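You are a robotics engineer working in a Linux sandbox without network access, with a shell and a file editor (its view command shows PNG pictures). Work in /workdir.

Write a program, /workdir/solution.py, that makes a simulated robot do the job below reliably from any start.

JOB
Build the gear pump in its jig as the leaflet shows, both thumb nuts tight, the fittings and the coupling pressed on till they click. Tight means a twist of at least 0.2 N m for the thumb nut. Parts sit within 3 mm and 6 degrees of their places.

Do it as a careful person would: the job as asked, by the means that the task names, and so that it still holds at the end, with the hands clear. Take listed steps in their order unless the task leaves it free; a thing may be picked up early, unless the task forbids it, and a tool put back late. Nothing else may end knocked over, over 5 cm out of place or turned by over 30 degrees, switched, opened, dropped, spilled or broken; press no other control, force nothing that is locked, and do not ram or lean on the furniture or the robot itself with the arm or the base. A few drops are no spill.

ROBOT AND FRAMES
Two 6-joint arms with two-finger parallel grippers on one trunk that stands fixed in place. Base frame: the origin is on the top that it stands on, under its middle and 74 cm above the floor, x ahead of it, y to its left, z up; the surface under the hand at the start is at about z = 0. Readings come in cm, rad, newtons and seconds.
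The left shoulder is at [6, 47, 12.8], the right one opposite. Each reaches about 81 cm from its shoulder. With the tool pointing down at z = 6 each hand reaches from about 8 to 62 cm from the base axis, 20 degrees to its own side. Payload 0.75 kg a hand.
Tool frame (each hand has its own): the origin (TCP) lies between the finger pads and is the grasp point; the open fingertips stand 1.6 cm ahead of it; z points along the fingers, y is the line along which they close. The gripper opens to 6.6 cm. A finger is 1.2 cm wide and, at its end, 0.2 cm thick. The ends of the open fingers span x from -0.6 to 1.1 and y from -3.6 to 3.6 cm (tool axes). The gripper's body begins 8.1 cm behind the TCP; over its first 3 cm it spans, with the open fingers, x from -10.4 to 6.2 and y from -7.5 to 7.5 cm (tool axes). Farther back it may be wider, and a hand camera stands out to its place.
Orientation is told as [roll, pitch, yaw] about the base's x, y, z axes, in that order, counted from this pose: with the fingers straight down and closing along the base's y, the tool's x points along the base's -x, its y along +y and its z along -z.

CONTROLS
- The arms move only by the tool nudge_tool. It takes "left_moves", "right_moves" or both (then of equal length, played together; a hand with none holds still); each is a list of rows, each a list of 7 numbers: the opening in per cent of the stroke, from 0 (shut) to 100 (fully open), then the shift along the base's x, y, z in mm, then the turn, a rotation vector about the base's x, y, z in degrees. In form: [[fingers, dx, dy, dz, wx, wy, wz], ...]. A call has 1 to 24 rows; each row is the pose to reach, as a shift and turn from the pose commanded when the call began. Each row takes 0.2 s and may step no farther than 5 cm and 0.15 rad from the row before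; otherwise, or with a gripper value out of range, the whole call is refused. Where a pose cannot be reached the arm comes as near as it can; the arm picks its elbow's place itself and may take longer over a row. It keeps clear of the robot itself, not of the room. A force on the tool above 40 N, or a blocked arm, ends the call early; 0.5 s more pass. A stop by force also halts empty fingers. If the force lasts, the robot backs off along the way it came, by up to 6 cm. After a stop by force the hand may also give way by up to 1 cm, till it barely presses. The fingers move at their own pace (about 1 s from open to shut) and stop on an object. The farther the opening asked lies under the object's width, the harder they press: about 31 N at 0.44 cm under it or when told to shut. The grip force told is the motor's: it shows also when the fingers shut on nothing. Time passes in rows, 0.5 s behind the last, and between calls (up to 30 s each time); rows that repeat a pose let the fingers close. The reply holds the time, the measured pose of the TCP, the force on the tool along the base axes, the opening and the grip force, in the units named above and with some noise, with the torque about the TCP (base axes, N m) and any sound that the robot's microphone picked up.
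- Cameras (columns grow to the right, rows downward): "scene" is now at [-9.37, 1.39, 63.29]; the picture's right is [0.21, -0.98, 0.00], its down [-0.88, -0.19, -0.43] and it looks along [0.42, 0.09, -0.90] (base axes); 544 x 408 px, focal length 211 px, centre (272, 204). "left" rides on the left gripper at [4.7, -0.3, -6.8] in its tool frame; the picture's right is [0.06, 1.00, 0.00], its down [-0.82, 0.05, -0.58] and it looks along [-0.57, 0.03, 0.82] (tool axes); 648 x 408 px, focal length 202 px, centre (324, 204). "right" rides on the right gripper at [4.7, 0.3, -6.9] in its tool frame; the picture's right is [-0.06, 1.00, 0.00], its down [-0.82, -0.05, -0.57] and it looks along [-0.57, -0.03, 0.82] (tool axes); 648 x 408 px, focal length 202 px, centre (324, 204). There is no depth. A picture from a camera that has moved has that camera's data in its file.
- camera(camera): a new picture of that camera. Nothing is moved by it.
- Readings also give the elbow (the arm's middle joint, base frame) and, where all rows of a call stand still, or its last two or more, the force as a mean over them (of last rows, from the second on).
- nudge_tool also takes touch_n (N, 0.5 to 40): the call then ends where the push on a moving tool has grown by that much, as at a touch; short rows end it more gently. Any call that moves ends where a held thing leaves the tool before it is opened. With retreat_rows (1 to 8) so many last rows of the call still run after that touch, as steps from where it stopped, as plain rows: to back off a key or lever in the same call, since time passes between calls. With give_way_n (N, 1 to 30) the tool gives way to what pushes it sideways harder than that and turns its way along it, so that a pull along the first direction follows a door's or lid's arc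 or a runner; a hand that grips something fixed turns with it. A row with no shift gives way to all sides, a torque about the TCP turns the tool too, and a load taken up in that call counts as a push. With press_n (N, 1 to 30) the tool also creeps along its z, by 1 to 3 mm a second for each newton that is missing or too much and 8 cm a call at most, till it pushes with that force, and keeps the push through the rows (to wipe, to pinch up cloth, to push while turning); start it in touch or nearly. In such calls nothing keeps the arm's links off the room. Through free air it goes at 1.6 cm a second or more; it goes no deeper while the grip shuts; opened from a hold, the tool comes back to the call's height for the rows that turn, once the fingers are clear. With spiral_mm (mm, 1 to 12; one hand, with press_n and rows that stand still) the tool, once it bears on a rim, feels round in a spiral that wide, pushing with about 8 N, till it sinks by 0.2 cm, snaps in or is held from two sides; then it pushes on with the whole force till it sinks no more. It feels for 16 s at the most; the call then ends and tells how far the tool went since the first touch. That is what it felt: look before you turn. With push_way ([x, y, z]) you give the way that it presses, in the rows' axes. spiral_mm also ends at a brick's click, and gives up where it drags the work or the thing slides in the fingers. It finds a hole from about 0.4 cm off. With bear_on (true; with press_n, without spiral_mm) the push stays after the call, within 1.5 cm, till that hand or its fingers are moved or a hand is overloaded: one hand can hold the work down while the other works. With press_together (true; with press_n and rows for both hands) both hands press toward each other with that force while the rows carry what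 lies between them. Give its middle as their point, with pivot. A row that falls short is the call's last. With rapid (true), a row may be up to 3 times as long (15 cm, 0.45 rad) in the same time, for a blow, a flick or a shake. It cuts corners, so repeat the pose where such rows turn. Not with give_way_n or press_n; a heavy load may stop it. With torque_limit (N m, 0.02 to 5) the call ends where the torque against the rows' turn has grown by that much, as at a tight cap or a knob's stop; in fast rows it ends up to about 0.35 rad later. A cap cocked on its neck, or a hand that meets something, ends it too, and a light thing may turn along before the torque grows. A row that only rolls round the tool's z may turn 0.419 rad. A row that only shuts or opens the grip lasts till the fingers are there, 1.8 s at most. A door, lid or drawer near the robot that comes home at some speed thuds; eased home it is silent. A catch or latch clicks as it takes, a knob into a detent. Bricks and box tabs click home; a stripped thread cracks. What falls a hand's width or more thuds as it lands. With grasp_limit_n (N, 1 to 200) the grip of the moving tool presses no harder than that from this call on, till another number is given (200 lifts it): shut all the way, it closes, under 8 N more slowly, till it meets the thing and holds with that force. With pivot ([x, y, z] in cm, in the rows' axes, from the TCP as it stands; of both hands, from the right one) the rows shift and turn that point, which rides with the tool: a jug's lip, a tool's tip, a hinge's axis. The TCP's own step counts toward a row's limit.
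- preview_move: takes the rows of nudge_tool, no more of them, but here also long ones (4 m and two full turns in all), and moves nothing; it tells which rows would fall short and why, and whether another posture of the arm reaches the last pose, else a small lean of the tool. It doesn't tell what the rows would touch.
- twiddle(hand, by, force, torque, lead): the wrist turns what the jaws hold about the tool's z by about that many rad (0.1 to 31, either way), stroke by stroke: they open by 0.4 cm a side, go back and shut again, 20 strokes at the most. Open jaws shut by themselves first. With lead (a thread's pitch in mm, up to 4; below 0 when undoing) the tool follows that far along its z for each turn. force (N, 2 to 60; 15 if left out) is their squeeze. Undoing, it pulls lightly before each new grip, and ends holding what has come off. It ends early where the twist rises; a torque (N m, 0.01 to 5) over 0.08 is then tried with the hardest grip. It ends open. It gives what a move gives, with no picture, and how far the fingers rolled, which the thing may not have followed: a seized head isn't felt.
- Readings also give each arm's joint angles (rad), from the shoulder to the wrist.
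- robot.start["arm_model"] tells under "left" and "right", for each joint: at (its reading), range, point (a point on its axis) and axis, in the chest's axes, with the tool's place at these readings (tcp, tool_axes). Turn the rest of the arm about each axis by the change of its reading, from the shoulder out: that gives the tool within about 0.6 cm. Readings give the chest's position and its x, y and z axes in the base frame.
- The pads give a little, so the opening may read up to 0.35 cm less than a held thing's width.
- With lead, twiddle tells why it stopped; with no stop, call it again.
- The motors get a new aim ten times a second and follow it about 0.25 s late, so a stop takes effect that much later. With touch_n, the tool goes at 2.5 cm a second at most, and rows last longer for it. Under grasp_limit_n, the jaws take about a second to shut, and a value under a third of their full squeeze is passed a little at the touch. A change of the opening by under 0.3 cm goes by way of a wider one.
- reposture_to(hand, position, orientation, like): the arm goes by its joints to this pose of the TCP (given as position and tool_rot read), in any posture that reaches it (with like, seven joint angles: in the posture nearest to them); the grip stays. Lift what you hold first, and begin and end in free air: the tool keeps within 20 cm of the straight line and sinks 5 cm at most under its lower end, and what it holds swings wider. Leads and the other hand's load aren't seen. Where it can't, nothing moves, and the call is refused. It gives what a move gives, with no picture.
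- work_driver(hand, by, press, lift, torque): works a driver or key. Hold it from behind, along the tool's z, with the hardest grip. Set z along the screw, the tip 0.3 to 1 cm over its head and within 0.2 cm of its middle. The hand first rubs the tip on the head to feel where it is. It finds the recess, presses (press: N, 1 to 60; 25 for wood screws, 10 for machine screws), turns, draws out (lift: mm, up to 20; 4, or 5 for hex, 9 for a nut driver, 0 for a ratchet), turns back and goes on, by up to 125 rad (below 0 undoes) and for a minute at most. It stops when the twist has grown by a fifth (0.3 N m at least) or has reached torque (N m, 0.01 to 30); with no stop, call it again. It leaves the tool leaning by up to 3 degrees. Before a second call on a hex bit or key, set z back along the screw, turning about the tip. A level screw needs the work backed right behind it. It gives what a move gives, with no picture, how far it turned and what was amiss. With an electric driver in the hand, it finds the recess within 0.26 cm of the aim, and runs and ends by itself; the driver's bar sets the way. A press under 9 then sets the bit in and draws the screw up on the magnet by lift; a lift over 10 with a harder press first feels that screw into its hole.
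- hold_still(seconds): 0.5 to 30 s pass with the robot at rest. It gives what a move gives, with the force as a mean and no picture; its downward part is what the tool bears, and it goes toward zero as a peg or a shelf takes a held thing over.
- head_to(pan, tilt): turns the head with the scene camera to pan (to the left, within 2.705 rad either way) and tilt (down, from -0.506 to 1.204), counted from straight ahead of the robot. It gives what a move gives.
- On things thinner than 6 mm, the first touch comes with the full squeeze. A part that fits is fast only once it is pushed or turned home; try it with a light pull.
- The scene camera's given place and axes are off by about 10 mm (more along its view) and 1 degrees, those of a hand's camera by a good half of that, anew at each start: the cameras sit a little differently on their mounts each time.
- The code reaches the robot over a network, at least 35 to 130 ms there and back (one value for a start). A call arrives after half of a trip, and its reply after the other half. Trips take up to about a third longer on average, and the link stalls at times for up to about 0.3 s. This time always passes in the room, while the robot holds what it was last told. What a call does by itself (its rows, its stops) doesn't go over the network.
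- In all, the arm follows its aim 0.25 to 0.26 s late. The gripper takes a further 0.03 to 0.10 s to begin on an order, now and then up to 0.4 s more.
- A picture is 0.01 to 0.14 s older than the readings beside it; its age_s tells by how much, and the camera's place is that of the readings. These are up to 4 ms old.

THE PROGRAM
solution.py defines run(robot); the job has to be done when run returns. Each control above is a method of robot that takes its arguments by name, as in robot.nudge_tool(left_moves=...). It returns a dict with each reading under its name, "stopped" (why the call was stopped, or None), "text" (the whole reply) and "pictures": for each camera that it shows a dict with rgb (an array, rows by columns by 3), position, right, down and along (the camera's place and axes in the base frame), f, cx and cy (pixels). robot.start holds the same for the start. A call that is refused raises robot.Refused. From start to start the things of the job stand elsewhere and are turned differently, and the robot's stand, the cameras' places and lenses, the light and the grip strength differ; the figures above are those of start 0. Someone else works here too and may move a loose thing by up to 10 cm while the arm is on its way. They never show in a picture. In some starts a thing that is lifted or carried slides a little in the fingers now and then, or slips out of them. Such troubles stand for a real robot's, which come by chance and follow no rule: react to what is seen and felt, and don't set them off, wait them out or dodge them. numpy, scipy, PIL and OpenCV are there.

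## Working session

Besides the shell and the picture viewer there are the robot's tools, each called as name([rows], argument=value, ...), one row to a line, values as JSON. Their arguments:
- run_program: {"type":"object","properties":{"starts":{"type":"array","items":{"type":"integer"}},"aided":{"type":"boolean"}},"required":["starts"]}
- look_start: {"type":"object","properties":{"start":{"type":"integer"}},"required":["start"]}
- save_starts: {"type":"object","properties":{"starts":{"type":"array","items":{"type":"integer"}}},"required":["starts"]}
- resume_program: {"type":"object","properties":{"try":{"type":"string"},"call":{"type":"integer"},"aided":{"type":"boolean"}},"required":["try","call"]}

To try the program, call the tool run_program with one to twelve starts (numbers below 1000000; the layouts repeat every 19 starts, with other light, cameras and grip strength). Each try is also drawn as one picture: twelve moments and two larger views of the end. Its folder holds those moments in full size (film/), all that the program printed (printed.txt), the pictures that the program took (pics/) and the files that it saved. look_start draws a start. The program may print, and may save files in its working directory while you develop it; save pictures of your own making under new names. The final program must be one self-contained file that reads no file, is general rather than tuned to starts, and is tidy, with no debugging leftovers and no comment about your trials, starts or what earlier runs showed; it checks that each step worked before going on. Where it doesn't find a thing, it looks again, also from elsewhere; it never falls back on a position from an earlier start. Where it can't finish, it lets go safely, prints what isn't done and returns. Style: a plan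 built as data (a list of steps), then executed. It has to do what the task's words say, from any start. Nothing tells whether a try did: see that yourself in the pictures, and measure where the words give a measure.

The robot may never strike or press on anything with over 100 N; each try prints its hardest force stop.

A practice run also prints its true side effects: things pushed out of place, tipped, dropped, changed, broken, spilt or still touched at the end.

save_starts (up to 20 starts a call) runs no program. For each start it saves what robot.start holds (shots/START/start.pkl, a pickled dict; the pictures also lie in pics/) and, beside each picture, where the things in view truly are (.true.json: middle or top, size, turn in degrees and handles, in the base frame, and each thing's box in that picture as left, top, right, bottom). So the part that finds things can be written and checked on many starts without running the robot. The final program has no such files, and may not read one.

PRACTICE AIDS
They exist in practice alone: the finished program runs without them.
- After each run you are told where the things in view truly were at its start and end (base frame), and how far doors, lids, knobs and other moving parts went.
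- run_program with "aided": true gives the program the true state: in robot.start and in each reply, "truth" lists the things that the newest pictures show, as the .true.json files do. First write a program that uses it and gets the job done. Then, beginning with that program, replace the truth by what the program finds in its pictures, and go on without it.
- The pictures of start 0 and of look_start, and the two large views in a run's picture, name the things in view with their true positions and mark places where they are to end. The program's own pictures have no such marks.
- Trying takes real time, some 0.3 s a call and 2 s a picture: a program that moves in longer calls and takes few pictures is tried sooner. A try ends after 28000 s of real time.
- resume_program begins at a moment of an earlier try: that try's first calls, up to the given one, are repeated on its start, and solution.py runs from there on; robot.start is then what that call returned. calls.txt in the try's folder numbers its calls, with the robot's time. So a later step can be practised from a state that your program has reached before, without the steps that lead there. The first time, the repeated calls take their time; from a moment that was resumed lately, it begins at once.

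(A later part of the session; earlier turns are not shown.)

```bash
cd /workdir; cat dev/src/f_finding.py
```

```text
# ---------------------------------------------------------------- finding things

CELL = 0.25
CELLS = lattice(np.arange(-8, 72, CELL), np.arange(-56, 56, CELL), [0]).reshape(320, 448, 3)
ROUGH = spread((0.6, 0.6, 0.15), (0.004, 0.004, 0.07))     # how well a chart tells a pose
JITTER = spread(0.04, 0.002)                                # what one move adds to the doubt of a pose
WARM, GREY = {"red", "orange", "bronze", "brass"}, {"steel", "white"}


class Chart:
    """Several views of the bench laid over each other, with what is known blanked out."""

    def __init__(self, views, furniture):
        self.views = views
        self.clear = [~view.covered(view.blockers + furniture, 4) for view in views]
        self.paints = [dict(view.paints) for view in views]

    def blank(self, kind, T):
        """Take the paints of this thing out of the pictures."""
        paints = {paint for paint, _, _ in kind.marks} | GREY
        paints |= WARM if paints & WARM else set()
        for view, own in zip(self.views, self.paints):
            margin = 1 + int(0.5 * view.focal / norm(origin(T) - origin(view.camera)))
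            free = ~view.covered([(kind.shape, T)], min(margin, 8))
            for paint in own if kind is LEAFLET else paints:
                own[paint] = own[paint] * free

    def layer(self, paint, z, slack):
        """How much of a paint shows at each cell of that height, or within slack cells of it."""
        total, weights = 0.0, 0.02
        for view, clear, paints in zip(self.views, self.clear, self.paints):
            back = inv(view.camera)
            plane = np.c_[back[:3, 1] * CELL, back[:3, 0] * CELL, carry(back, CELLS[0, :1] + z * Z)[0]]
            warp = np.array([[view.focal, 0, view.centre[0]], [0, view.focal, view.centre[1]], [0, 0, 1]]) @ plane
            weight, values = (cv2.warpPerspective(image, warp, CELLS.shape[1::-1], flags=cv2.INTER_LINEAR | cv2.WARP_INVERSE_MAP)
                              for image in (np.float32(clear), np.float32(paints[paint]) / 255))
            sight = origin(view.camera) - z * Z - CELLS[::4, ::4]
            sharpness = (sight @ view.camera[:3, 2] < -1) * np.clip(sight[..., 2] * 600 / norm(sight) ** 3, 0, 1)
            weight *= cv2.resize(sharpness, CELLS.shape[1::-1])
            total, weights = total + weight * cv2.dilate(values, np.ones((2 * slack + 1,) * 2)), weights + weight
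        return total / weights

    def spot(self, kind, allowed, foot=0.0):
        """The best score and pose for a kind that stands on the allowed cells."""
        slight, stride, edge = kind.shape.corners[:, 0].max() < 0.7, 1 if kind.turns > 2 else 2, 100
        layers = [np.pad(self.layer(paint, foot + spots[0, 2], int(slight and weight > 0)), edge) for paint, spots, weight in kind.marks]
        cells, allowed, best = CELLS[::stride, ::stride], allowed[::stride, ::stride], (-9.0, pose())
        for angle in [0.0] if kind.turns > 2 else np.radians(np.arange(0, 360 / kind.turns, 4)):
            scores = np.where(allowed, 0, -9).astype(np.float32)
            for layer, (_, spots, weight) in zip(layers, kind.marks):
                for row, column in np.rint(carry(about(Z, angle), spots)[:, :2] / CELL).astype(int) + edge:
                    scores += weight / len(spots) * layer[row:row + CELLS.shape[0]:stride, column:column + CELLS.shape[1]:stride]
            scores = cv2.blur(scores, (3, 3)) if slight else scores
            cell = np.unravel_index(np.argmax(scores), scores.shape)
            if scores[cell] > best[0]:
                best = (scores[cell], pose(cells[cell] + foot * Z, angle * Z))
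        return best


def cells_of(shape, T, margin=0.0, z=0.3):
    return np.array([shape.distance(carry(inv(T), row + z * Z)) < margin for row in CELLS])


def height_at(relief, points):
    row, column = np.moveaxis(np.rint((points - CELLS[0, 0])[..., :2] / CELL).astype(int), -1, 0)
    return relief[row.clip(0, len(relief) - 1), column.clip(0, len(relief[0]) - 1)]


class Finder(Bench):

    def overview(self):
        """A picture from the head, with both arms out of the way."""
        for arm in self.arms:
            self.park(arm)
        self.robot.head_to(pan=0.0, tilt=1.1)
        picture = self.robot.camera(camera="scene")["pictures"]["scene"]
        return View(picture, camera_pose(picture))

    def floor(self):
        """The cells on which a loose thing may stand."""
        free = (CELLS[..., 0] > -6) & (CELLS[..., 0] < 62) & (np.abs(CELLS[..., 1]) < 50)
        for shape, T in self.furniture:
            free &= ~cells_of(shape, T, -0.3, 1.0)
        return free & ~cells_of(JIG, self.jig, 0, 2.0)

    def rough_out(self, scene):
        """Find the jig and what stands tall from the head's picture."""
        chart = Chart([scene], self.furniture)
        score, self.jig = chart.spot(STAND, self.floor() & (np.abs(CELLS[..., 1]) < 30))
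        if score < 0.4:
            raise Trouble("the jig is not to be seen")
        self.jig = self.jig @ about(Z, wrapped(heading(self.jig), np.pi) - heading(self.jig))
        chart.blank(STAND, self.jig)
        for kind in (LEAFLET, CARTON):
            score, T = chart.spot(kind, CELLS[..., 0] > self.jig[0, 3] + 6)
            if score > 0.3:
                self.furniture.append((kind.shape, T))
                self.scenery.append((kind, T))
                chart.blank(kind, T)

    def true_up(self, scene):
        """Correct the head camera's pose by the jig, whose place the hands have measured."""
        covariance = spread(1.0, 0.015)
        start = climb(contrast(scene, JIG, self.jig, 2), self.jig, covariance, count=1000)
        found = fit([scene], JIG, self.jig, covariance, start, (3, 2, 1.5))
        if found.support > 0.5:
            scene.camera = self.jig @ inv(found.pose) @ scene.camera
        return scene

    def chart(self, views):
        """A chart of these views without the things that are known."""
        chart = Chart(views, self.furniture[:3])
        for kind, T in [(STAND, self.jig), *self.scenery] + [(thing.kind, thing.pose) for thing in self.things]:
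            chart.blank(kind, T)
        return chart

    def homes(self, kind):
        """The poses of the holders that things of this kind are kept on."""
        return [thing.pose for thing in self.things if thing.kind is {DOWEL: SHAFT_BLOCK, WASHER: REST}.get(kind)]

    def take_stock(self, views, kinds):
        """Find a standing thing for each of these kinds, as far as the views show them."""
        chart, free = self.chart(views), self.floor()
        for kind in kinds:
            homes = self.homes(kind)
            if kind is WASHER and homes:
                score, T = 1, homes[0] @ pose((2.6 * (-1) ** sum(thing.kind is kind for thing in self.things), 0, 1.2))
            elif kind is DOWEL and homes:
                score, T = chart.spot(kind, cells_of(SHAFT_BLOCK.shape, homes[0], -0.8, 0.9), 0.5)
            else:
                score, T = chart.spot(kind, free)
            if score > 0.3:
                self.things.append(Thing(kind, T, ROUGH))
                chart.blank(kind, T)

    def survey(self):
        """Calibrate both arms and find what stands on the bench."""
        scene, views = self.overview(), []
        self.rough_out(scene)
        for arm in self.arms:
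            arm.find_mount([arm.lens])
            views += self.calibrate(arm)
        self.take_stock(self.sweep(self.floor(), views, 6) + [self.true_up(scene)], STOCK)

    def guesses(self, thing):
        """The poses that a thing may have that is only roughly known."""
        kind, T = thing.kind, thing.pose
        poses = [T @ about(Z, angle) for angle in {1: (0, np.pi), 12: TOOTH * np.arange(3) / 3}.get(kind.turns, [0])]
        if JIG.distance(origin(inv(self.jig) @ T) + 0.4 * Z) < 0.8 and T[2, 3] < 0.3:
            poses += [pose(PLATE_TOP * Z) @ each for each in poses]
        return poses

    def measure(self, view, thing):
        """Refine a standing thing's pose by this view."""
        rough, others = thing.doubt is ROUGH, self.obstacles(thing)
        found = best_of(recognise([view], thing.kind, T, thing.doubt + JITTER, others) for T in (self.guesses(thing) if rough else [thing.pose]))
        if found.merit < (0.75 if rough else 0.45):
            raise Lost(thing)
        thing.pose, thing.doubt = found.pose, found.covariance

    def sweep(self, cells, views, looks):
        """Add pictures from the hands to the views till these cells are well seen."""
        spots = CELLS[::12, ::12][cells[::12, ::12]]

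        def sharpness(cameras, lens):
            local = carry(inv(cameras), spots)
            heights = origin(cameras)[..., 2:]
            seen = lens.read(~lens.covered(lens.blockers, 4), lens.project(carry(lens.camera, local))) * (local[..., 2] > 1)
            return seen * np.minimum(heights * 800 / norm(local) ** 3, 1)

        options = []
        for arm in self.arms:
            joints = self.vantages(arm, self.random.choice(spots, 500) + self.random.uniform((-12, -12, 15), (12, 12, 24), (500, 3)))
            options.append((joints, sharpness(arm.tool_at(joints) @ arm.mount, arm.field())))
        seen, chosen = sum((sharpness(view.camera, view) for view in views), np.zeros(len(spots))), []
        for _ in range(looks):
            gains = [(np.exp(-seen) * (1 - np.exp(-gain))).sum(-1) for _, gain in options]
            side = np.argmax([gain.max(initial=0) for gain in gains])
            if len(gains[side]):
                joints, gain = options[side]
                chosen.append((side, joints[np.argmax(gains[side])]))
                seen = seen + gain[np.argmax(gains[side])]
        return views + [self.look_from(self.arms[side], joints) for side, joints in sorted(chosen, key=lambda pair: (pair[0], pair[1][5]))]

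    # ------------------------------------------------------------ things gone astray

    def close_ups(self, place, size):
        """Three pictures of a place from near by, from sides as unlike as can be had."""
        places = place * [1, 1, 0] + self.random.uniform((-14, -14, 8), (14, 14, 20), (3000, 3))
        marks, options = circle(size, place[2] + 0.5, place, 8), []
        for arm in self.arms:
            joints = self.vantages(arm, places, marks, 3.0)
            eyes = origin(arm.tool_at(joints) @ arm.mount)
            hidden = ~unhidden(eyes, place + Z, self.obstacles())
            sights, chosen = unit(eyes - place), []
            merit = sights[:, 2] - 0.05 * norm(eyes - place) - hidden
            for _ in range(min(3, len(joints))):
                unlike = np.min([norm(sights - sights[index]) for index in chosen] + [np.full(len(joints), 0.9)], 0)
                chosen.append(np.argmax(merit + 1.5 * unlike))
            options.append(((merit[chosen] + 3).sum(), arm, joints[chosen]))
        _, arm, chosen = max(options, key=lambda option: option[0])
        return [self.look_from(arm, joints) for joints in sorted(chosen, key=lambda joints: joints[5])]

    def relief(self):
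        """For each cell, the top of what is known to stand on it."""
        heights = np.zeros(CELLS.shape[:2])
        for shape, T in self.obstacles()[len(self.furniture):]:
            near = norm(CELLS - origin(T) * [1, 1, 0]) < norm(shape.corners).max()
            for solid in shape.solids:
                over = solid.hides(carry(inv(T), CELLS[near] - Z), origin(inv(T) @ pose(origin(T) + 1000 * Z)), 0)
                heights[near] = np.maximum(heights[near], over * carry(T, solid.corners)[:, 2].max())
        return heights

    def inspect(self, kind, place, span, likely):
        """The best fit of a thing of this kind within span of a place, however it lies, or in one of the likely poses."""
        relief, others, corners = self.relief(), self.obstacles(), kind.shape.corners
        skin = np.r_[corners, corners * [1, 1, 0] + kind.middle, corners * [0.5, 0.5, 1]]
        views = self.close_ups(place * [1, 1, 0] + Z * height_at(relief, place), min(span / 2 + kind.radius, 5))
        if not views:
            return Fit(pose(place), ROUGH, ROUGH, 0, 0)
        spots, guesses = place * [1, 1, 0] + lattice(*[np.arange(-span, span + 0.1, 0.25)] * 2, [0]), []
        for T in kind.attitudes():
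            points = carry(T, skin)
            lifts = (height_at(relief, spots[:, None] + points) - points[:, 2]).max(1)
            raised = lifts > 0.1 - points[:, 2].min()
            poses = pose(np.r_[spots - points[:, 2].min() * Z, spots[raised] + np.outer(lifts[raised], Z)]) @ T
            scores = joint_likeness(views, kind, pose(place * [1, 1, 0] + np.median(lifts) * Z) @ T, 2.0)(poses)
            guesses.append((scores.max(), poses[np.argmax(scores)]))
        guesses = [T for _, T in sorted(guesses, key=lambda guess: -guess[0])[:6]] + [T for T in likely if norm((origin(T) - place)[:2]) < 2 * span]
        fits = []
        for T in guesses:
            rough = recognise(views, kind, T, pivoted(spread(0.25, 0.15), T, kind.middle), others).pose
            fits += [recognise(views, kind, each, pivoted(spread(0.08, 0.05), each, kind.middle), others)
                     for each in ([rough] if kind.flips or kind.turns < 12 else [rough, rough @ kind.flip])]
        return max(fits, key=lambda found: found.merit + 0.1 * np.log1p(found.support * found.count))

    def leads(self, kind, last):
        """Places worth a close look for a thing of this kind, each with the span to search, from near its last place to all over."""
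        floor = self.floor()
        rounds = [(floor, 10)] * 2
        if last is not None:
            rounds.insert(0, (floor & (norm((CELLS - last)[..., :2]) < 15), 4))
            yield last, 3.0
        for cells, looks in rounds:
            views = self.sweep(cells, [], looks)
            if cells is floor:
                views.append(self.true_up(self.overview()))
                self.recount(views, [thing for thing in self.things if not thing.fitted and thing.kind is not kind])
            chart, free = self.chart(views), cells
            for _ in range(3):
                score, T = chart.spot(kind.blot(), free)
                if score > 0.2:
                    yield origin(T), 2.0
                    free = free & (norm(CELLS - origin(T)) > 3)
            yield from ((origin(T @ pose(side * X)), 3.0) for T in self.homes(kind) for side in (-2.8, 2.8))
        yield from ((origin(self.jig @ pose(side * Y)), 6.0) for side in (-6, 6))

    def recount(self, views, things):
        """Find anew where these loose things stand."""
        self.things = [thing for thing in self.things if thing not in things]
        self.take_stock(views, sorted((thing.kind for thing in things), key=STOCK.index))

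    def search(self, kind, last=None, likely=()):
        """Find a thing of this kind that is not among the known ones."""
        fits = []
        for place, span in self.leads(kind, last):
            fits.append(self.inspect(kind, place, span, likely))
            if fits[-1].merit > 0.95:
                break
        found = best_of(fits)
        if found.merit < 0.6:
            raise Missing(f"the {kind.name} is nowhere to be seen")
        T = found.pose @ kind.flip if kind.flips and tilt(found.pose) > np.pi / 2 else found.pose
        self.things.append(Thing(kind, T, found.covariance + JITTER))
        return self.things[-1]
```

```bash
cd /workdir; cat dev/src/g_handling.py
```

```text
# ---------------------------------------------------------------- picking and placing

RELAY = 9.0         # the strain that makes it worth putting a thing down on the way


@dataclass
class Hold:
    """A way to take a thing from where it is to where it is to be."""
    arm: Arm
    take: np.ndarray    # the tool's pose at either end
    put: np.ndarray
    start: np.ndarray   # the thing's pose at either end
    goal: np.ndarray
    strain: float


def tool_for(kind, held, goal, near):
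    """The tool's pose, turned much as near is, at which a thing held so is at goal."""
    if kind.round:
        now = near @ held
        return moved(now, np.r_[origin(goal) - origin(now), np.cross(now[:3, 2], goal[:3, 2])]) @ inv(held)
    poses = goal @ kind.spins @ inv(held)
    return poses[np.argmin(norm(gap(near, poses)[:, 3:]))]


def top_over(thing, tool):
    """How far the top of a thing stands above the point where that tool pinches."""
    return carry(thing.pose, thing.kind.shape.corners)[:, 2].max() - carry(tool, thing.kind.pinch[None])[0, 2]


class Handler(Finder):
    setbacks = 0        # with each of them, other ways to turn the hand are favoured

    def strain(self, arm, poses, opening, width, obstacles):
        """How awkward each of these poses of the tool is; infinite where it cannot be had."""
        joints = arm.joints_for(poses)
        room = np.minimum(arm.room(joints), arm.room(arm.joints_for(pose(3.5 * Z) @ poses)) + 0.05)
        good = (room > 0.04) & (poses[..., 2, 2] < -0.5)
        points, shut = hand_points(min(opening, STROKE)), hand_points(width)
        points = np.r_[points, shut[shut[:, 2] > 0]]
        clear = np.minimum(clearance(poses[good], points, obstacles, 1.2), carry(poses[good], points[points[:, 2] < 0])[..., 2].min(-1))
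        strains = np.full(good.shape, np.inf)
        strains[good] = (3 * (1.2 - clear) ** 2 + 60 * np.maximum(0.2 - clear, 0) + 6 * np.maximum(0.3 - room[good], 0)
                         + joints[good][:, 3] ** 2 + 0.05 * np.abs(joints[good][:, 5])
                         + 0.5 * min(self.setbacks, 2) * (1 + np.cos(2 * joints[good][:, 5] + 2.4 * self.setbacks)))
        return strains

    def best_hold(self, thing, start, goal, arms, steepest):
        """The least awkward way to take the thing from start to goal, leaning no more than steepest there."""
        kind, obstacles, holds = thing.kind, self.obstacles(thing), []
        bearings, leans = lattice(kind.bearings, np.radians(np.arange(-180, 180, 7.5))).T
        grasps = pose(kind.grip * Z) @ about(Z, bearings) @ about(Y, leans) @ DOWN @ pose(-kind.pinch)
        ends = [T @ kind.spins @ grasps[:, None] for T in (start, goal)]
        leans = [np.pi - tilt(poses) for poses in ends]
        fair = (leans[0].min(1) < (kind.steepest if tilt(start) < 0.1 and tilt(goal) < 0.1 else 1)) & (leans[1].min(1) < steepest)
        shies = along(Z, [0, max(0.5 - kind.grip, 0)])
        for arm in arms:
            strains = [self.strain(arm, shy @ poses[fair], kind.width + gape, kind.width, obstacles)
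                       + lean[fair] + 3 * lean[fair] ** 2 + 30 * poses[fair][..., 2, 1] ** 2
                       for poses, shy, gape, lean in zip(ends, shies, (1.8, 0.8), leans)]
            totals = strains[0].min(1) + strains[1].min(1)
            if np.isfinite(totals).any():
                best = np.argmin(totals)
                take, put = (poses[fair][best, np.argmin(strain[best])] for poses, strain in zip(ends, strains))
                holds.append(Hold(arm, take, put, start, goal, totals[best]))
        return min(holds, key=lambda hold: hold.strain, default=Hold(None, start, goal, start, goal, np.inf))

    def free_spots(self, thing, near):
        """A few places on the bench with room for a hand, where both arms come."""
        spots = lattice(np.arange(12, 44, 2), np.arange(-24, 25, 2), [0])
        size = thing.kind.radius
        room = clearance(pose(spots), np.array([[0, 0, 0.3], [0, 0, 2]]), self.obstacles(thing), size + 5) - size
        reach = np.max([norm((spots - arm.shoulder)[:, :2]) for arm in self.arms], 0)
        merit, chosen = room - 0.4 * np.maximum(reach - 54, 0) - 0.02 * norm(spots - near), []
        for _ in range(3):
            chosen.append(spots[np.argmax(merit)])
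            merit[norm(spots - chosen[-1]) < 5] = -np.inf
        return chosen

    def next_hold(self, thing, goal):
        """The hold that takes the thing to goal, or else to a place from which that is easier."""
        kind = thing.kind
        starts = [thing.pose] + [thing.pose @ kind.flip] * int(kind.flips and tilt(thing.pose) > 1.3)
        options = [(hold.strain, hold) for hold in (self.best_hold(thing, start, goal, self.arms, kind.steepest) for start in starts)]
        if min(strain for strain, _ in options) > RELAY:
            yaws = about(Z, np.arange(4) * np.pi / 2)
            stances = np.r_[yaws[:4 if kind.turns == 1 else 1], yaws[:4 * (tilt(thing.pose) > 0.6 and kind.turns > 2)] @ kind.lying]
            for T in (pose(self.free_spots(thing, origin(thing.pose)))[:, None] @ stances).reshape(-1, 4, 4):
                if tilt(T) < 0.1:
                    onward = self.best_hold(thing, T, goal, self.arms, kind.steepest).strain
                else:
                    onward = self.best_hold(thing, T, pose(origin(T) * [1, 1, 0]), self.arms, 1.0).strain + RELAY + 3
                firsts = [self.best_hold(thing, start, T, self.arms, 1.0) for start in starts]
                options += [(first.strain + RELAY - 2 + onward, first) for first in firsts]
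        least, best = min(options, key=lambda option: option[0])
        if least > 80:
            raise Lost(thing, "lies where no hand can take it")
        return best

    def reach_up(self, arm, T, *rises):
        """Joints for T raised by the first of these heights that the arm can reach."""
        joints = arm.joints_for(along(Z, rises) @ T)
        return joints[np.argmax(arm.room(joints) > 0)]

    def rise(self, arm, height):
        """Go straight up, as far as the arm can."""
        arm.line(arm.tool_at(self.reach_up(arm, arm.tool, *np.linspace(height, 0.2, 8))), 0.9)

    def lift(self, arm):
        """Raise the arm's load off its footing; from the pump, above all that stands there."""
        corners = carry(inv(self.jig) @ arm.tool @ arm.load.pose, arm.load.kind.shape.corners)
        on_pump = (np.abs(corners.mean(0)[:2]) < (3.5, 7.5)).all()
        self.rise(arm, max(9 - corners[:, 2].min(), 1) if on_pump else 2.5)

    def first_look(self, arm, thing, take, over):
        """Look at the thing from above the grasp, and from another side than the grasp itself will."""
        shifts = lattice((-3.5, -2, 0), (-2.5, 0, 2.5), (-4, -2.5, -1))
        poses = pose(over * Z) @ take @ pose(shifts)
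        joints, middle = arm.joints_for(poses), carry(thing.pose, thing.kind.middle[None])[0]
        rows = View(arm.lens, pose()).project(carry(inv(poses @ arm.mount), middle[None]))[:, 0, 1]
        parallax = norm(unit(origin(poses @ arm.mount) - middle) - unit(origin(take @ arm.mount) - middle))
        merit = (parallax - 0.03 * shifts[:, 2] - 0.02 * np.maximum(65 - rows, 0) - 9 * (arm.room(joints) < 0)
                 - 0.06 * np.abs(shifts[:, 1]) + clearance(poses, hand_points(STROKE)[::2], self.obstacles(), 2))
        self.travel(arm, joints[np.argmax(merit)])
        return arm.look()

    def grasp(self, thing, hold, steepest):
        """Look at the thing and close the fingers on it. Returns the hold as it came out."""
        kind, arm, thing.pose = thing.kind, self.take_turn(hold.arm), hold.start
        over = top_over(thing, hold.take) + 1.3
        arm.grip = min(100 * (kind.width + 1.8) / STROKE, 100)
        self.measure(self.first_look(arm, thing, hold.take, over), thing)
        hold, before = self.best_hold(thing, thing.pose, hold.goal, [arm], steepest), thing.pose
        if hold.strain > 70:
            raise Trouble(f"the {arm.side} hand cannot take the {kind.name} as it lies")
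        self.travel(arm, self.reach_up(arm, hold.take, over + 1.5, over + 0.5))
        arm.line(pose(over * Z) @ hold.take)
        self.measure(arm.look(), thing)
        take = tool_for(kind, inv(hold.take) @ before, thing.pose, hold.take)
        take[2, 3] += max(0.06 - carry(take, hand_points(kind.width))[:, 2].min(), 0)
        arm.line(pose(0.7 * Z) @ take, 0.8)
        arm.settle(take, kind.pinch, 0.1, 2)
        if arm.lower(take, kind.pinch) < 0.4:
            arm.set_opening(0)
        if abs(arm.opening - kind.width + 0.15) > 0.35:
            self.withdraw(arm, kind.width + 1.8, over)
            raise Lost(thing, "was missed by the fingers")
        held = inv(arm.tool) @ thing.pose
        held[1, 3] -= carry(held, kind.grip * Z[None])[0, 1]
        thing.pose, thing.doubt = held, turned(thing.doubt, inv(arm.tool)) + spread((0.04, 0.03, 0.04), (0.01, 0.015, 0.02))
        self.things.remove(thing)
        arm.load = thing
        return hold

    def measure_held(self, view, arm):
        """Refine the pose of the arm's load by this view, allowing that it may have slid."""
        thing, tool = arm.load, arm.tool
        creep = spread((0.04, 0.01, 0.04), (0.003, 0.01, 0.005))
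        slide = pivoted(spread((0.35, 0.02, 0.35), (0.02, 0.15, 0.02)), thing.pose, thing.kind.grip * Z)
        firm, slid = (recognise([view], thing.kind, tool @ thing.pose, turned(thing.doubt + more, tool)) for more in (creep, slide))
        found = slid if slid.merit > firm.merit + 0.12 else firm
        thing.pose, thing.doubt = inv(tool) @ found.pose, turned(found.covariance, inv(tool))

    def withdraw(self, arm, opening, rise):
        arm.set_opening(opening)
        self.rise(arm, rise)

    def let_go(self, arm):
        thing, arm.load = arm.load, None
        thing.pose, thing.doubt = arm.tool @ thing.pose, spread(0.12, 0.02)
        self.things.append(thing)
        self.withdraw(arm, thing.kind.width + 0.8, top_over(thing, arm.tool) + 2)

    def set_down(self, arm, goal, near):
        """Put the arm's load on the bench, with the tool turned much as near is."""
        thing = arm.load
        self.travel(arm, self.reach_up(arm, tool_for(thing.kind, thing.pose, goal, near), 3, 2))
        self.measure_held(arm.look(), arm)
        put = tool_for(thing.kind, thing.pose, goal, near)
        arm.line(pose(1.0 * Z) @ put, 0.8)
        arm.settle(put, origin(thing.pose), 0.2)
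        arm.lower(pose(-0.6 * Z) @ put, origin(thing.pose), 0.35, push=0.25)
        resting = put @ thing.pose
        self.let_go(arm)
        thing.pose, thing.doubt = resting, spread((0.25, 0.25, 0.1), 0.02)

    def put_aside(self, arm):
        """Put the arm's load on a free part of the bench."""
        self.lift(arm)
        thing, kind, foot = arm.load, arm.load.kind, origin(arm.tool @ arm.load.pose)
        stances = about(Z, np.arange(16) * np.pi / 8)[:, None] @ np.array([pose(), kind.lying][:1 + (kind.turns > 2)])
        goals = (pose(self.free_spots(thing, foot))[:, None] @ stances.reshape(-1, 4, 4)).reshape(-1, 4, 4)
        tools = goals @ inv(thing.pose)
        best = np.argmin(self.strain(arm, tools, kind.width + 0.8, kind.width, self.obstacles()) + 5 * tilt(goals))
        self.set_down(arm, goals[best], tools[best])
```

```bash
cd /workdir; cat dev/src/h_job.py
```

```text
# ---------------------------------------------------------------- the job

LEAD = 0.0175       # how far a thumb nut sinks for each rad
SWEEP = 2.8         # how far the tool rolls either way
TIGHT = 0.2         # N m
TURNING = 60        # a nut that is not tight after so many rad is not on its thread
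ATTEMPTS = 10
DITHER = [(0, 0, 0), (0, 0, 0), (0.12, 0, 0), (-0.06, 0.1, 0), (-0.06, -0.1, 0)]


@dataclass
class Step:
    """Fit a part of this kind. Heights are those of its underside, in the jig's frame."""
    kind: Kind
    place: tuple
    seat: float         # where it ends
    entry: float        # where its close fit begins
    clear: float        # above which it meets nothing
    finish: str = "rest"

    @property
    def stop(self):
        """How far the part is lowered before it is finished."""
        return self.entry if self.finish == "screw" else self.seat


class Builder(Handler):
    fast = False        # whether the present step's part has clicked or got tight
    turned = 0.0        # how far it has been screwed on

    def fitted(self, kind):
        return [thing for thing in self.things if thing.fitted and thing.kind is kind]

    def sight_jig(self, view, arm):
        """Where the jig lies as the arm reckons at this moment."""
        shape = Shape().join(JIG, pose())
        for thing in self.things:
            if thing.fitted:
                shape.join(thing.kind.shape, inv(self.jig) @ thing.pose, edges=thing.kind in (HOUSING, COVER))
        others = [(thing.kind.shape, thing.pose) for thing in self.things if not thing.fitted]
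        others += [(arm.load.kind.shape, arm.tool @ arm.load.pose)] if arm.load else []
        found = fit([view], shape, self.jig, spread(0.1, 0.005), others=others)
        return found.pose if found.support > 0.4 else self.jig

    def place_of(self, step, height):
        """The pose of the step's part at that height over its place."""
        turn = 0.0
        if step.kind is IDLER_GEAR:
            turn = TOOTH / 2 - heading(inv(self.jig) @ self.fitted(DRIVE_GEAR)[0].pose)
        return self.jig @ pose((*step.place, height), turn * Z)

    def line_up(self, arm, step, near, dither):
        """Look at the held part and its place. Returns the tool's pose for its stop."""
        view, thing = arm.look(), arm.load
        self.measure_held(view, arm)
        shift = self.sight_jig(view, arm) @ inv(self.jig)
        if step.kind is IDLER_GEAR:
            mate = self.fitted(DRIVE_GEAR)[0]
            found = fit([view], mate.kind.shape, shift @ mate.pose, spread(0.05, (0.01, 0.01, 0.03)), others=[(thing.kind.shape, arm.tool @ thing.pose)])
            mate.pose = inv(shift) @ found.pose
        return pose(dither) @ tool_for(thing.kind, thing.pose, shift @ self.place_of(step, step.stop), near)

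    def sink(self, arm, target):
        """Lower a part that has entered its place. True if it gets down to the target."""
        foot = origin(arm.load.pose)
        depth = origin((arm.tool - target) @ pose(foot))[2]
        return arm.lower(pose(-(depth + 0.15) * Z) @ arm.tool, foot) < 0.7

    def insert(self, arm, step, near):
        """Bring the held part to its place and lower it to its stop."""
        thing, entry, clear = arm.load, step.entry - step.stop, step.clear - step.stop
        target = tool_for(thing.kind, thing.pose, self.place_of(step, step.stop), near)
        self.travel(arm, self.reach_up(arm, target, clear + 2.5, clear + 1.6))
        for dither in DITHER:
            arm.line(pose((clear + 1.2) * Z) @ target, 0.8)
            target, foot = self.line_up(arm, step, near, dither), origin(thing.pose)
            if clear > entry:
                arm.lower(pose((clear + 0.4) * Z) @ target, foot)
                arm.settle(target, foot, 0.07)
            arm.lower(pose((entry + 0.5) * Z) @ target, foot)
            target, foot = self.line_up(arm, step, near, dither), origin(thing.pose)
            arm.settle(target, foot)
            left = arm.lower(pose((entry - 0.45) * Z) @ target, foot, 0.33)
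            if left < 0.9 if step.finish == "screw" else left < 0.2 and self.sink(arm, target):
                return
            arm.line(pose(1.0 * Z) @ arm.tool, 0.5)
        raise Trouble(f"the {thing.kind.name} does not go in")

    def tighten(self, arm):
        """Turn on by small steps. True once the nut bears a twist well over the one asked for."""
        twists = [0.0]
        while len(twists) < 20 and arm.joints[5] < JOINT_HIGH[5] - 0.04:
            arm.shove(np.r_[np.zeros(5), 0.03])
            twists.append(arm.reply[arm.side + "_ft_torque"][2])
            if min(twists[-2:]) > 1.8 * TIGHT:
                return True
        return len(twists) > 10 and np.median(twists[-5:]) > 1.4 * TIGHT

    def screw_on(self, arm):
        """Turn the nut that stands on its stud, stroke by stroke. True once it is tight."""
        centre, begun = origin(arm.tool @ pose(NUT.pinch)), self.turned
        while self.turned < TURNING:
            start = arm.joints[5]
            if not arm.roll(SWEEP, 0.14, torque_limit=TIGHT) and self.tighten(arm):
                return True
            self.turned += max(arm.joints[5] - start, 1)
            arm.set_opening(NUT.width + 1.1)
            arm.roll(-SWEEP, 0.4, rapid=True)
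            goal = pose(centre - min(LEAD * (self.turned - begun + SWEEP), 0.7) * Z, Z * heading(arm.tool @ DOWN)) @ DOWN @ pose(-NUT.pinch)
            arm.lower(goal, NUT.pinch, 0.3)
            arm.settle(goal, NUT.pinch, 0.1, 2)
            arm.set_opening(0)
        return False

    def press_home(self, arm):
        """Press ever harder on the held part. True once it clicks."""
        def clicked():
            return "snap" in arm.heard or "click" in arm.heard
        bend, count = arm.bend(4, origin(arm.load.pose)), 0
        while count < (2 if clicked() else 7):
            count += 1
            if not arm.shove(bend):
                return clicked()
        arm.shove(-count * bend)
        return clicked()

    def offset(self, thing, step):
        """How far the thing is beside the step's seat, and how far above it."""
        miss, corners = inv(self.place_of(step, step.seat)) @ thing.pose, thing.kind.shape.corners
        aside = norm(carry(miss, thing.kind.middle[None])[0, :2]) + max(tilt(miss) - 0.08, 0) * 3
        return aside, (carry(miss, corners) - corners)[:, 2].max()

    def accept(self, thing, step):
        """Count the thing as fitted if it sits in the step's seat."""
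        aside, above = self.offset(thing, step)
        thing.fitted = aside < 0.3 and above < (0.5 if self.fast else 0.35) and (self.fast or step.finish == "rest")
        if thing.fitted:
            seat = self.place_of(step, step.seat)
            thing.pose = seat @ about(Z, heading(inv(seat) @ thing.pose) if thing.kind.turns == 12 else 0.0)
        return thing.fitted

    def check(self, arm, thing, step):
        """See that the part that was let go sits in its place."""
        view, seat = arm.look(), self.place_of(step, step.seat)
        shift = self.sight_jig(view, arm) @ inv(self.jig)
        seat = shift @ seat @ about(Z, heading(inv(seat) @ thing.pose) if thing.kind.turns == 12 else 0.0)
        seated, left = (recognise([view], thing.kind, T, thing.doubt, self.obstacles(thing)) for T in (seat, thing.pose))
        found = left if left.merit > seated.merit + 0.1 else seated
        thing.pose = inv(shift) @ found.pose
        if found.merit < 0.45 or not self.accept(thing, step):
            raise Lost(thing, "is not seen in its seat")

    def part_for(self, step):
        loose = [thing for thing in self.things if thing.kind is step.kind and not thing.fitted]
        seat = origin(self.place_of(step, step.seat))
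        return min(loose, key=lambda thing: norm(origin(thing.pose) - seat)) if loose else self.search(step.kind)

    def attempt(self, step):
        """Take the step's part one stage further. True once it is fitted."""
        thing, goal = self.part_for(step), self.place_of(step, step.stop)
        if self.accept(thing, step):
            return True
        aside, above = self.offset(thing, step)
        threaded = step.finish == "screw" and aside < 0.3 and above < step.entry - step.seat + 0.3 and self.turned < TURNING
        hold = self.best_hold(thing, thing.pose, goal, self.arms, step.kind.steepest) if threaded else self.next_hold(thing, goal)
        hold = self.grasp(thing, hold, step.kind.steepest if hold.goal is goal else 1.0)
        arm = hold.arm
        if not threaded:
            arm.heard, self.turned = "", 0.0
            self.lift(arm)
            if hold.goal is not goal:
                self.set_down(arm, hold.goal, hold.put)
                return False
            self.insert(arm, step, hold.put)
        try:
            self.fast = step.finish != "rest" and {"screw": self.screw_on, "press": self.press_home}[step.finish](arm)
        finally:
            self.let_go(arm)
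        self.check(arm, thing, step)
        return True

    def recover(self, step, trouble):
        """Empty the hands, and find the thing again that was lost."""
        if isinstance(trouble, Lost):
            thing = trouble.thing
            for arm in self.arms:
                if arm.load is thing:
                    self.let_go(arm)
            self.things = [other for other in self.things if other is not thing]
            self.search(thing.kind, origin(thing.pose @ pose(thing.kind.middle)), [self.place_of(step, step.seat), thing.pose])
        for arm in self.arms:
            if arm.load:
                self.put_aside(arm)

    def carry_out(self, step):
        """Fit the step's part, whatever goes amiss on the way."""
        self.fast, self.turned, self.setbacks, trouble = False, 0.0, 0, None
        for _ in range(ATTEMPTS):
            try:
                if trouble:
                    self.recover(step, trouble)
                trouble = None
                if self.attempt(step):
                    return
            except (Trouble, self.robot.Refused) as error:
                print(f"Fitting the {step.kind.name}: {error}.")
                trouble, self.setbacks = error, self.setbacks + 1
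        raise Missing(f"the {step.kind.name} could not be fitted")

    def stand_down(self):
        """Put down what is held and take both hands away."""
        for arm in self.arms:
            if arm.load:
                with suppress(Trouble, self.robot.Refused):
                    self.put_aside(arm)
            with suppress(Trouble, self.robot.Refused):
                if arm.load:
                    self.let_go(arm)
                self.park(arm)


PLAN = [
    Step(AXLE, IDLER_HOLE, seat=1.8, entry=BASE_TOP, clear=BASE_TOP),
    *(Step(DOWEL, hole, seat=1.8, entry=BASE_TOP, clear=BASE_TOP) for hole in DOWEL_HOLES),
    Step(DRIVE_GEAR, DRIVE_HOLE, seat=1.9, entry=BASE_TOP, clear=BASE_TOP),
    Step(IDLER_GEAR, IDLER_HOLE, seat=BASE_TOP, entry=4.4, clear=5.6),
    Step(HOUSING, (0, 0), seat=BASE_TOP, entry=5.4, clear=8.1),
    Step(COVER, (0, 0), seat=HOUSING_TOP, entry=5.6, clear=8.1),
    *(Step(WASHER, stud, seat=COVER_TOP, entry=STUD_TOP, clear=STUD_TOP) for stud in STUDS),
    Step(BUSH, DRIVE_HOLE, seat=4.7, entry=COVER_TOP, clear=8.1),
    *(Step(NUT, stud, seat=6.0, entry=STUD_TOP, clear=STUD_TOP, finish="screw") for stud in STUDS),
    Step(INLET, INLET_PORT, seat=4.8, entry=COVER_TOP, clear=COVER_TOP, finish="press"),
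    Step(OUTLET, OUTLET_PORT, seat=4.8, entry=COVER_TOP, clear=COVER_TOP, finish="press"),
    Step(COUPLING, DRIVE_HOLE, seat=6.9, entry=8.1, clear=8.1, finish="press"),
]


def run(robot):
    builder, done = Builder(robot), 0
    try:
        builder.survey()
        for step in PLAN:
            builder.carry_out(step)
            done += 1
        print("The pump is built.")
    except Exception as error:
        print(f"Stopped: {error}. Not fitted: {', '.join(step.kind.name for step in PLAN[done:])}.")
    builder.stand_down()
```

```bash
cd /workdir; cat dev/harness.py dev/rig.py dev/fake.py dev/sheet.py dev/replay.py tmp/sub.py
```

```text
"""Development harness: logging, checkpoints, overlays."""
import sys,os,pickle,time,traceback,resource; sys.path.insert(0,'/workdir/dev')
os.environ.setdefault('OPENBLAS_NUM_THREADS','1')
import pump, rig
from pump import *
from rig import say
cv2.setNumThreads(1)
PINCH=np.array([0.3,0,1.55])
MM=np.array([10,10,10,57.3,57.3,57.3])
def f(v): return '['+' '.join('%.1f'%x for x in np.ravel(v))+']'
KINDS={'idler axle':AXLE,'dowel':DOWEL,'drive gear':DRIVE_GEAR,'idler gear':IDLER_GEAR,'gear housing':HOUSING,'pump cover':COVER,'small washer':WASHER,'flanged bush':BUSH,'thumb nut':NUT,'inlet fitting':INLET,'outlet fitting':OUTLET,'drive coupling':COUPLING,'shaft block':SHAFT_BLOCK,'fitting block':FITTING_BLOCK,'ribbed rest':REST}
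NAME={id(k.shape):k.name for k in KINDS.values()}
class S: robot=None; nfit=0; draw=True; b=None; quiet=0; views=None; seen={}
def overlay(v,shape,T,label,others=(),pad=10):
    S.nfit+=1
    pts=shape.outline(origin(inv(T)@v.camera))[0]; w=carry(T,pts); px=v.project(w); ok=v.sees(w,others)
    ins=v.inside(px)
    if not ins.any() or not S.draw: return
    lo,hi=px[ins].min(0),px[ins].max(0); u=np.round((lo+hi)/2); r=int(max(hi-lo)*.6)+pad
    im=cv2.resize(cv2.getRectSubPix(v.rgb[:,:,::-1].copy(),(2*r,2*r),tuple(u+.5)),(380,380),interpolation=cv2.INTER_CUBIC)
    for q,o in zip(px,ok): cv2.circle(im,tuple(np.round(((q-u-.5+r)*190/r-.5)).astype(int).tolist()),1 if o else 0,(0,255,0) if o else (0,0,255),-1)
    im=im[::-1,::-1].copy(); cv2.putText(im,f'{S.nfit} '+label,(4,16),0,0.55,(0,255,255),1); os.makedirs('fits',exist_ok=True); cv2.imwrite('fits/%03d.jpg'%S.nfit,im,[1,92])
def wrap(cls,name,after,before=None):
    g=getattr(cls,name)
    def w(*a,**k):
        if before: before(*a,**k)
        r=g(*a,**k); after(r,*a,**k); return r
    setattr(cls,name,w)
def base_true():
    if not hasattr(S,'base'): S.base=np.array([t for t in rig.all_truth(rig.start_no()).values() if t['name']=='pump base'][0]['centre'])
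    return S.base
def vs(kind,T):
    """Believed against true."""
    c=carry(T,kind.middle[None])[0]+(base_true()-origin(S.b.jig))*[1,1,0]
    ts=[t for t in getattr(S.robot,'now',[]) if KINDS.get(t['name']) is kind]
    if not ts: return 'true ?'
    t=min(ts,key=lambda t:norm(c-t['centre']))
    return f"err {f(10*(c-t['centre']))} tilt {57.3*tilt(T):.0f}/{t['tilt']}"
def install(robot):
    S.robot=robot
    wrap(Bench,'__init__',lambda r,b,*a: setattr(S,'b',b))
    def onfit(r,views,shape,expected,cov,start=None,reaches=None,others=()):
        if sys._getframe(2).f_code.co_name=='recognise': return
        n=NAME.get(id(shape),'jig' if shape.solids else 'fingers')
        overlay(views[-1],shape,r.pose,f'{n} {r.support:.2f}',others)
        say(f'  #{S.nfit} c{robot.n} fit {n} {f(gap(expected,r.pose)*MM)} sup {r.support:.2f} n{r.count}')
    def onrec(r,views,kind,expected,cov,others=()):
        if S.quiet: return
        overlay(views[-1],kind.shape,r.pose,f'{kind.name} {r.merit:.2f}',others)
        who=sys._getframe(2); who=(who.f_back if who.f_code.co_name=='<genexpr>' else who); who=(who.f_back if who.f_code.co_name=='best_of' else who).f_code.co_name
        say(f'  #{S.nfit} c{robot.n} {who} {kind.name} {f(gap(expected,r.pose)*MM)} n{r.count} merit {r.merit:.2f} {vs(kind,r.pose)}')
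    wrap(pump,'fit',onfit); wrap(pump,'recognise',onrec)
    wrap(Finder,'close_ups',lambda r,*a: setattr(S,'views',r))
    def oninspect(r,b,kind,place,span,likely):
        S.quiet=0
        for v in S.views: overlay(v,kind.shape,r.pose,f'{kind.name} {r.merit:.2f}',b.obstacles(),30)
        say(f'  #{S.nfit} c{robot.n} INSPECT {kind.name} at {f(place)} -> {f(origin(r.pose))} merit {r.merit:.2f} sup {r.support:.2f} n{r.count} {vs(kind,r.pose)} cpu {time.process_time():.0f}')
    def preinspect(b,*a):
        S.quiet=1; S.last=pickled((b,a))
    wrap(Finder,'inspect',oninspect,preinspect)
    def onups(r,b,*a):
        os.makedirs('insp',exist_ok=True)
        open(f'insp/{robot.n}.pk','wb').write(pickled((S.last,[(dict(rgb=v.rgb,f=v.focal,cx=v.centre[0]+.5,cy=v.centre[1]+.5),v.camera,v.blockers) for v in r],getattr(robot,'now',[]))))
    wrap(Finder,'close_ups',onups)
    wrap(Arm,'settle',lambda r,a,*x,**k: say(f'  c{robot.n} settle {f(r*MM)}'))
    wrap(Arm,'line',lambda r,a,goal,*x,**k: (not r) and say(f'  c{robot.n} line {f(gap(goal@pose(PINCH),a.tool@pose(PINCH))*MM)} z {origin(a.tool@pose(PINCH))[2]:.2f} F {f(a.reply[a.side+"_wrist_force"])} w {a.opening} CUT'))
    wrap(Arm,'set_opening',lambda r,a,w,**k: w==0 and say(f'  c{robot.n} shut -> {a.opening} {a.reply[a.side+"_finger_force"]}N'))
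    wrap(Builder,'accept',lambda r,b,thing,step: b.offset(thing,step)[0]<1.5 and (say('  accept',r,'%.2f %.2f'%b.offset(thing,step)),tell(b,thing.kind)))
    wrap(Builder,'screw_on',lambda r,b,arm: say('  SCREWED',r,'%.1f'%b.turned,arm.heard))
    def ontight(r,b,arm): say('  TIGHTEN',r,' '.join('%.3f:%.2f'%x for x in S.tw)); S.tw=None
    S.tw=None
    wrap(Builder,'tighten',ontight,lambda b,arm: setattr(S,'tw',[(arm.joints[5],arm.reply[arm.side+'_ft_torque'][2])]))
    wrap(Arm,'shove',lambda r,a,c: S.tw and S.tw.append((a.joints[5],a.reply[a.side+'_ft_torque'][2])))
    wrap(Builder,'press_home',lambda r,b,arm: say('  PRESSED',r,arm.heard,f(arm.reply[arm.side+'_wrist_force'])))
    def ontake(r,a,reply):
        extra={k:v for k,v in reply.items() if not k.startswith(('left_','right_','chest','head','right joints','left joints')) and not k.startswith('stopped in') and k not in('t','text','pictures','truth','arm_model','stops so far') and v}
        if extra: say(f'  c{robot.n} !',str(extra)[:170])
    wrap(Arm,'take',ontake)
    def onhold(h,b,thing,*a,**k):
        if sys._getframe(2).f_code.co_name in('grasp','attempt'): say('  hold',thing.kind.name,f(origin(h.start)),'->',f(origin(h.goal)),h.arm and h.arm.side,round(float(h.strain),1),'leans',round(float(180-57.3*tilt(h.take))),round(float(180-57.3*tilt(h.put))),'yaws',round(float(57.3*heading(h.take))),round(float(57.3*heading(h.put))))
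    wrap(Handler,'best_hold',onhold); wrap(Handler,'next_hold',onhold)
    wrap(Arm,'lower',lambda r,a,goal,p,*x,**k: say(f'  c{robot.n} lower {f(gap(goal@pose(p),a.tool@pose(p))*MM)} z {origin(a.tool@pose(p))[2]:.2f} F {f(a.reply[a.side+"_wrist_force"])} w {a.opening}'))
    wrap(Chart,'spot',lambda r,c,k,*a,**kw: say(f'  spot {k.name} {r[0]:.2f} {f(origin(r[1]))} {57.3*heading(r[1]):.0f}'))
    wrap(Builder,'carry_out',lambda *a: None,lambda b,step: save(b,f'{PLAN.index(step) if step in PLAN else "?"} {step.kind.name}'))
    def onrecover(b,step,trouble):
        say(f'TROUBLE c{robot.n}',trouble); save(b,'recover')
        if not isinstance(trouble,Trouble): say(''.join(traceback.format_exception(trouble)))
    wrap(Builder,'recover',lambda *a: None,onrecover)
    wrap(Builder,'stand_down',lambda r,b: (robot.camera(camera='scene'),save(b,'end'),say('rss',resource.getrusage(0).ru_maxrss//1000)))
    for name in('survey','carry_out'):
        def guard(g):
            def w(*a):
                try: return g(*a)
                except Exception: say('FATAL',traceback.format_exc()); raise
            return w
        setattr(Builder,name,guard(getattr(Builder,name)))
class Saver(pickle.Pickler):
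    def persistent_id(s,o):
        if o is S.robot: return 'robot'
        if o is ROUGH: return 'rough'
        if isinstance(o,Kind): return 'k:'+o.name
class Loader(pickle.Unpickler):
    def persistent_load(s,i): return S.robot if i=='robot' else ROUGH if i=='rough' else next(k for k in [*KINDS.values(),LEAFLET,CARTON,STAND] if 'k:'+k.name==i)
def pickled(o):
    import io; s=io.BytesIO(); Saver(s).dump(o); return s.getvalue()
def unpickled(d):
    import io; return Loader(io.BytesIO(d)).load()
def save(b,tag):
    os.makedirs('ck',exist_ok=True); Saver(open(f'ck/{S.robot.n}.pk','wb')).dump((b,tag)); say(f'== c{S.robot.n} {tag} t {max(a.reply["t"] for a in b.arms):.0f} cpu {time.process_time():.0f} {time.strftime("%H:%M")}')
def restore(path): return Loader(open(path,'rb')).load()
def tell(b,kind):
    base=base_true()
    for t in getattr(S.robot,'now',[]):
        if KINDS.get(t['name']) is kind and norm(np.array(t['centre'][:2])-base[:2])<8: say('  TRUTH',t['name'],f(np.array(t['centre'][:2])-base[:2]),'z',t['foot_top_z'],'yaw',t['yaw'],'tilt',t['tilt'])
def main(robot):
    robot=rig.Proxy(robot); install(robot); pump.run(robot)
"""Logging proxy for development."""
import pickle,time,sys,os,numpy as np
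class Proxy:
    def __init__(s,robot):
        s._r=robot; s.start=robot.start; s.Refused=robot.Refused; s.truth={}; s.n=0; s.f=open('log.pk','wb'); s.tag=''
        s._note(robot.start); pickle.dump(('start',{},robot.start,''),s.f)
    def _note(s,r):
        if r.get('truth'): s.now=r['truth']
    def __getattr__(s,name):
        fn=getattr(s._r,name)
        def call(**kw):
            s.n+=1
            w=time.time(); r=fn(**kw); s._note(r); s.last=r; s.tag=(w,time.time())
            pickle.dump((name,kw,r,s.tag),s.f); s.f.flush()
            return r
        return call
def load(d):
    L=[]; f=open(d+'/log.pk','rb')
    while True:
        try: L.append(pickle.load(f))
        except Exception: return L
LOG=None
def say(*a,**k):
    global LOG
    if LOG is None: LOG=open('dbg.txt','w')
    print(*a,file=LOG,flush=True,**k)
np.set_printoptions(precision=2,suppress=True,linewidth=200)
def start_no():
    return int(os.path.basename(os.getcwd()).split('start')[1])
def all_truth(n):
    import json; th={}
    for c in ['scene','right','left']:
        for t in json.load(open(f'/workdir/shots/{n%19}/pics/000_{c}.true.json'))['things']: th[(t['name'],round(t['centre'][0]),round(t['centre'][1]))]=t
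    return th
"""A kinematic stand-in to smoke-test code paths offline: arms follow exactly, pictures come from a logged run."""
import sys,os; sys.path.insert(0,'/workdir/dev')
from harness import *
class Fake:
    class Refused(Exception): pass
    def __init__(s,run):
        s.L=rig.load('/workdir/runs/'+run); s.start=s.L[0][2]; s.n=0; s.t=0
        s.arms={h:Arm(s,h) for h in('left','right')}; s.T={h:a.told.copy() for h,a in s.arms.items()}; s.w={h:6.6 for h in s.arms}; s.held=None
    def reply(s):
        r=dict(s.start,stopped=None,t=s.t); r.pop('pictures')
        for h,T in s.T.items():
            r[h+'_position']=list(origin(T)); r[h+'_tool_rot']=list(Rotation.from_matrix((T@DOWN)[:3,:3]).as_euler('xyz')); r[h+'_gripper_width']=s.w[h]
        return r
    def nudge_tool(s,**k):
        for h in s.T:
            rows=k.get(h+'_moves')
            if rows:
                assert len(rows)<=24; R=np.array(rows); P=np.r_[s.T[h][None],moved(s.T[h],np.c_[R[:,1:4]/10,np.radians(R[:,4:])])]
                g=gap(P[:-1],P[1:]); m=3 if k.get('rapid') else 1
                assert norm(g[:,:3]).max()<=5*m and norm(g[:,3:]).max()<=.15*m,g
                s.T[h]=P[-1]; s.w[h]=max(rows[-1][0]*.066,s.held or 0) ; s.t+=.5+.2*len(rows)
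        return s.reply()
    def reposture_to(s,**k): return s.reply()
    head_to=reposture_to
    def camera(s,camera):
        p=dict(s.start['pictures'][camera])
        if camera!='scene':
            C=s.T[camera]@s.arms[camera].told_mount; p.update(position=origin(C),right=C[:3,0],down=C[:3,1],along=C[:3,2])
        return {'pictures':{camera:p}}
def staged(run,ck):
    os.makedirs('/workdir/tmp/fk_'+run.split('_')[1],exist_ok=True); os.chdir('/workdir/tmp/fk_'+run.split('_')[1])
    fake=Fake(run); robot=rig.Proxy(fake); install(robot)
    b,_=restore(f'/workdir/runs/{run}/ck/{ck}.pk'); S.b=b; b.random=np.random.default_rng(0)
    for a in b.arms: a.offsets=[np.zeros(6)]; a.take(fake.reply()); a.lose_aim()
    return b,fake
import sys,cv2,numpy as np,glob,os
ims=[]; d=None
for a in sys.argv[1:]:
    if '_' in a: d='/workdir/runs/'+a; continue
    lo,hi=(a.split('-')*2)[:2]
    for k in range(int(lo),int(hi)+1):
        p=f'{d}/fits/{k:03d}.jpg'
        if os.path.exists(p): ims.append(cv2.imread(p))
n=min(5,len(ims))
while len(ims)%n: ims.append(ims[0]*0)
cv2.imwrite('/workdir/tmp/a.png',np.vstack([np.hstack(ims[i:i+n]) for i in range(0,len(ims),n)]))
"""Run a try's solution.py against its logged replies: python dev/replay.py RUN [patch.py]"""
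import sys,os,pickle; sys.path.insert(0,'/workdir/dev')
import rig
run=sys.argv[1]; L=rig.load('/workdir/runs/'+run)
class Fake:
    class Refused(Exception): pass
    start=L[0][2]; n=0
    def __getattr__(s,name):
        def call(**kw):
            Fake.n+=1
            if Fake.n>=len(L) or L[Fake.n][0]!=name: raise SystemExit(f'diverged at {Fake.n}')
            return L[Fake.n][2]
        return call
os.makedirs('/workdir/tmp/rp_'+run.split('_')[1],exist_ok=True); os.chdir('/workdir/tmp/rp_'+run.split('_')[1])
g={'__name__':'solution'}; exec(open(f'/workdir/runs/{run}/solution.py').read(),g)
if len(sys.argv)>2: exec(open(sys.argv[2]).read(),g)
g['run'](Fake())
def sub(p,*pairs):
    p='/workdir/dev/src/'+p; s=open(p).read()
    for a,b in pairs:
        assert s.count(a)==1,(p,a,s.count(a))
        s=s.replace(a,b)
    open(p,'w').write(s)
def cut(p,a,b,new):
    p='/workdir/dev/src/'+p; s=open(p).read()
    i=s.index(a); j=s.index(b,i) if b else len(s)
    open(p,'w').write(s[:i]+new+s[j:])
```

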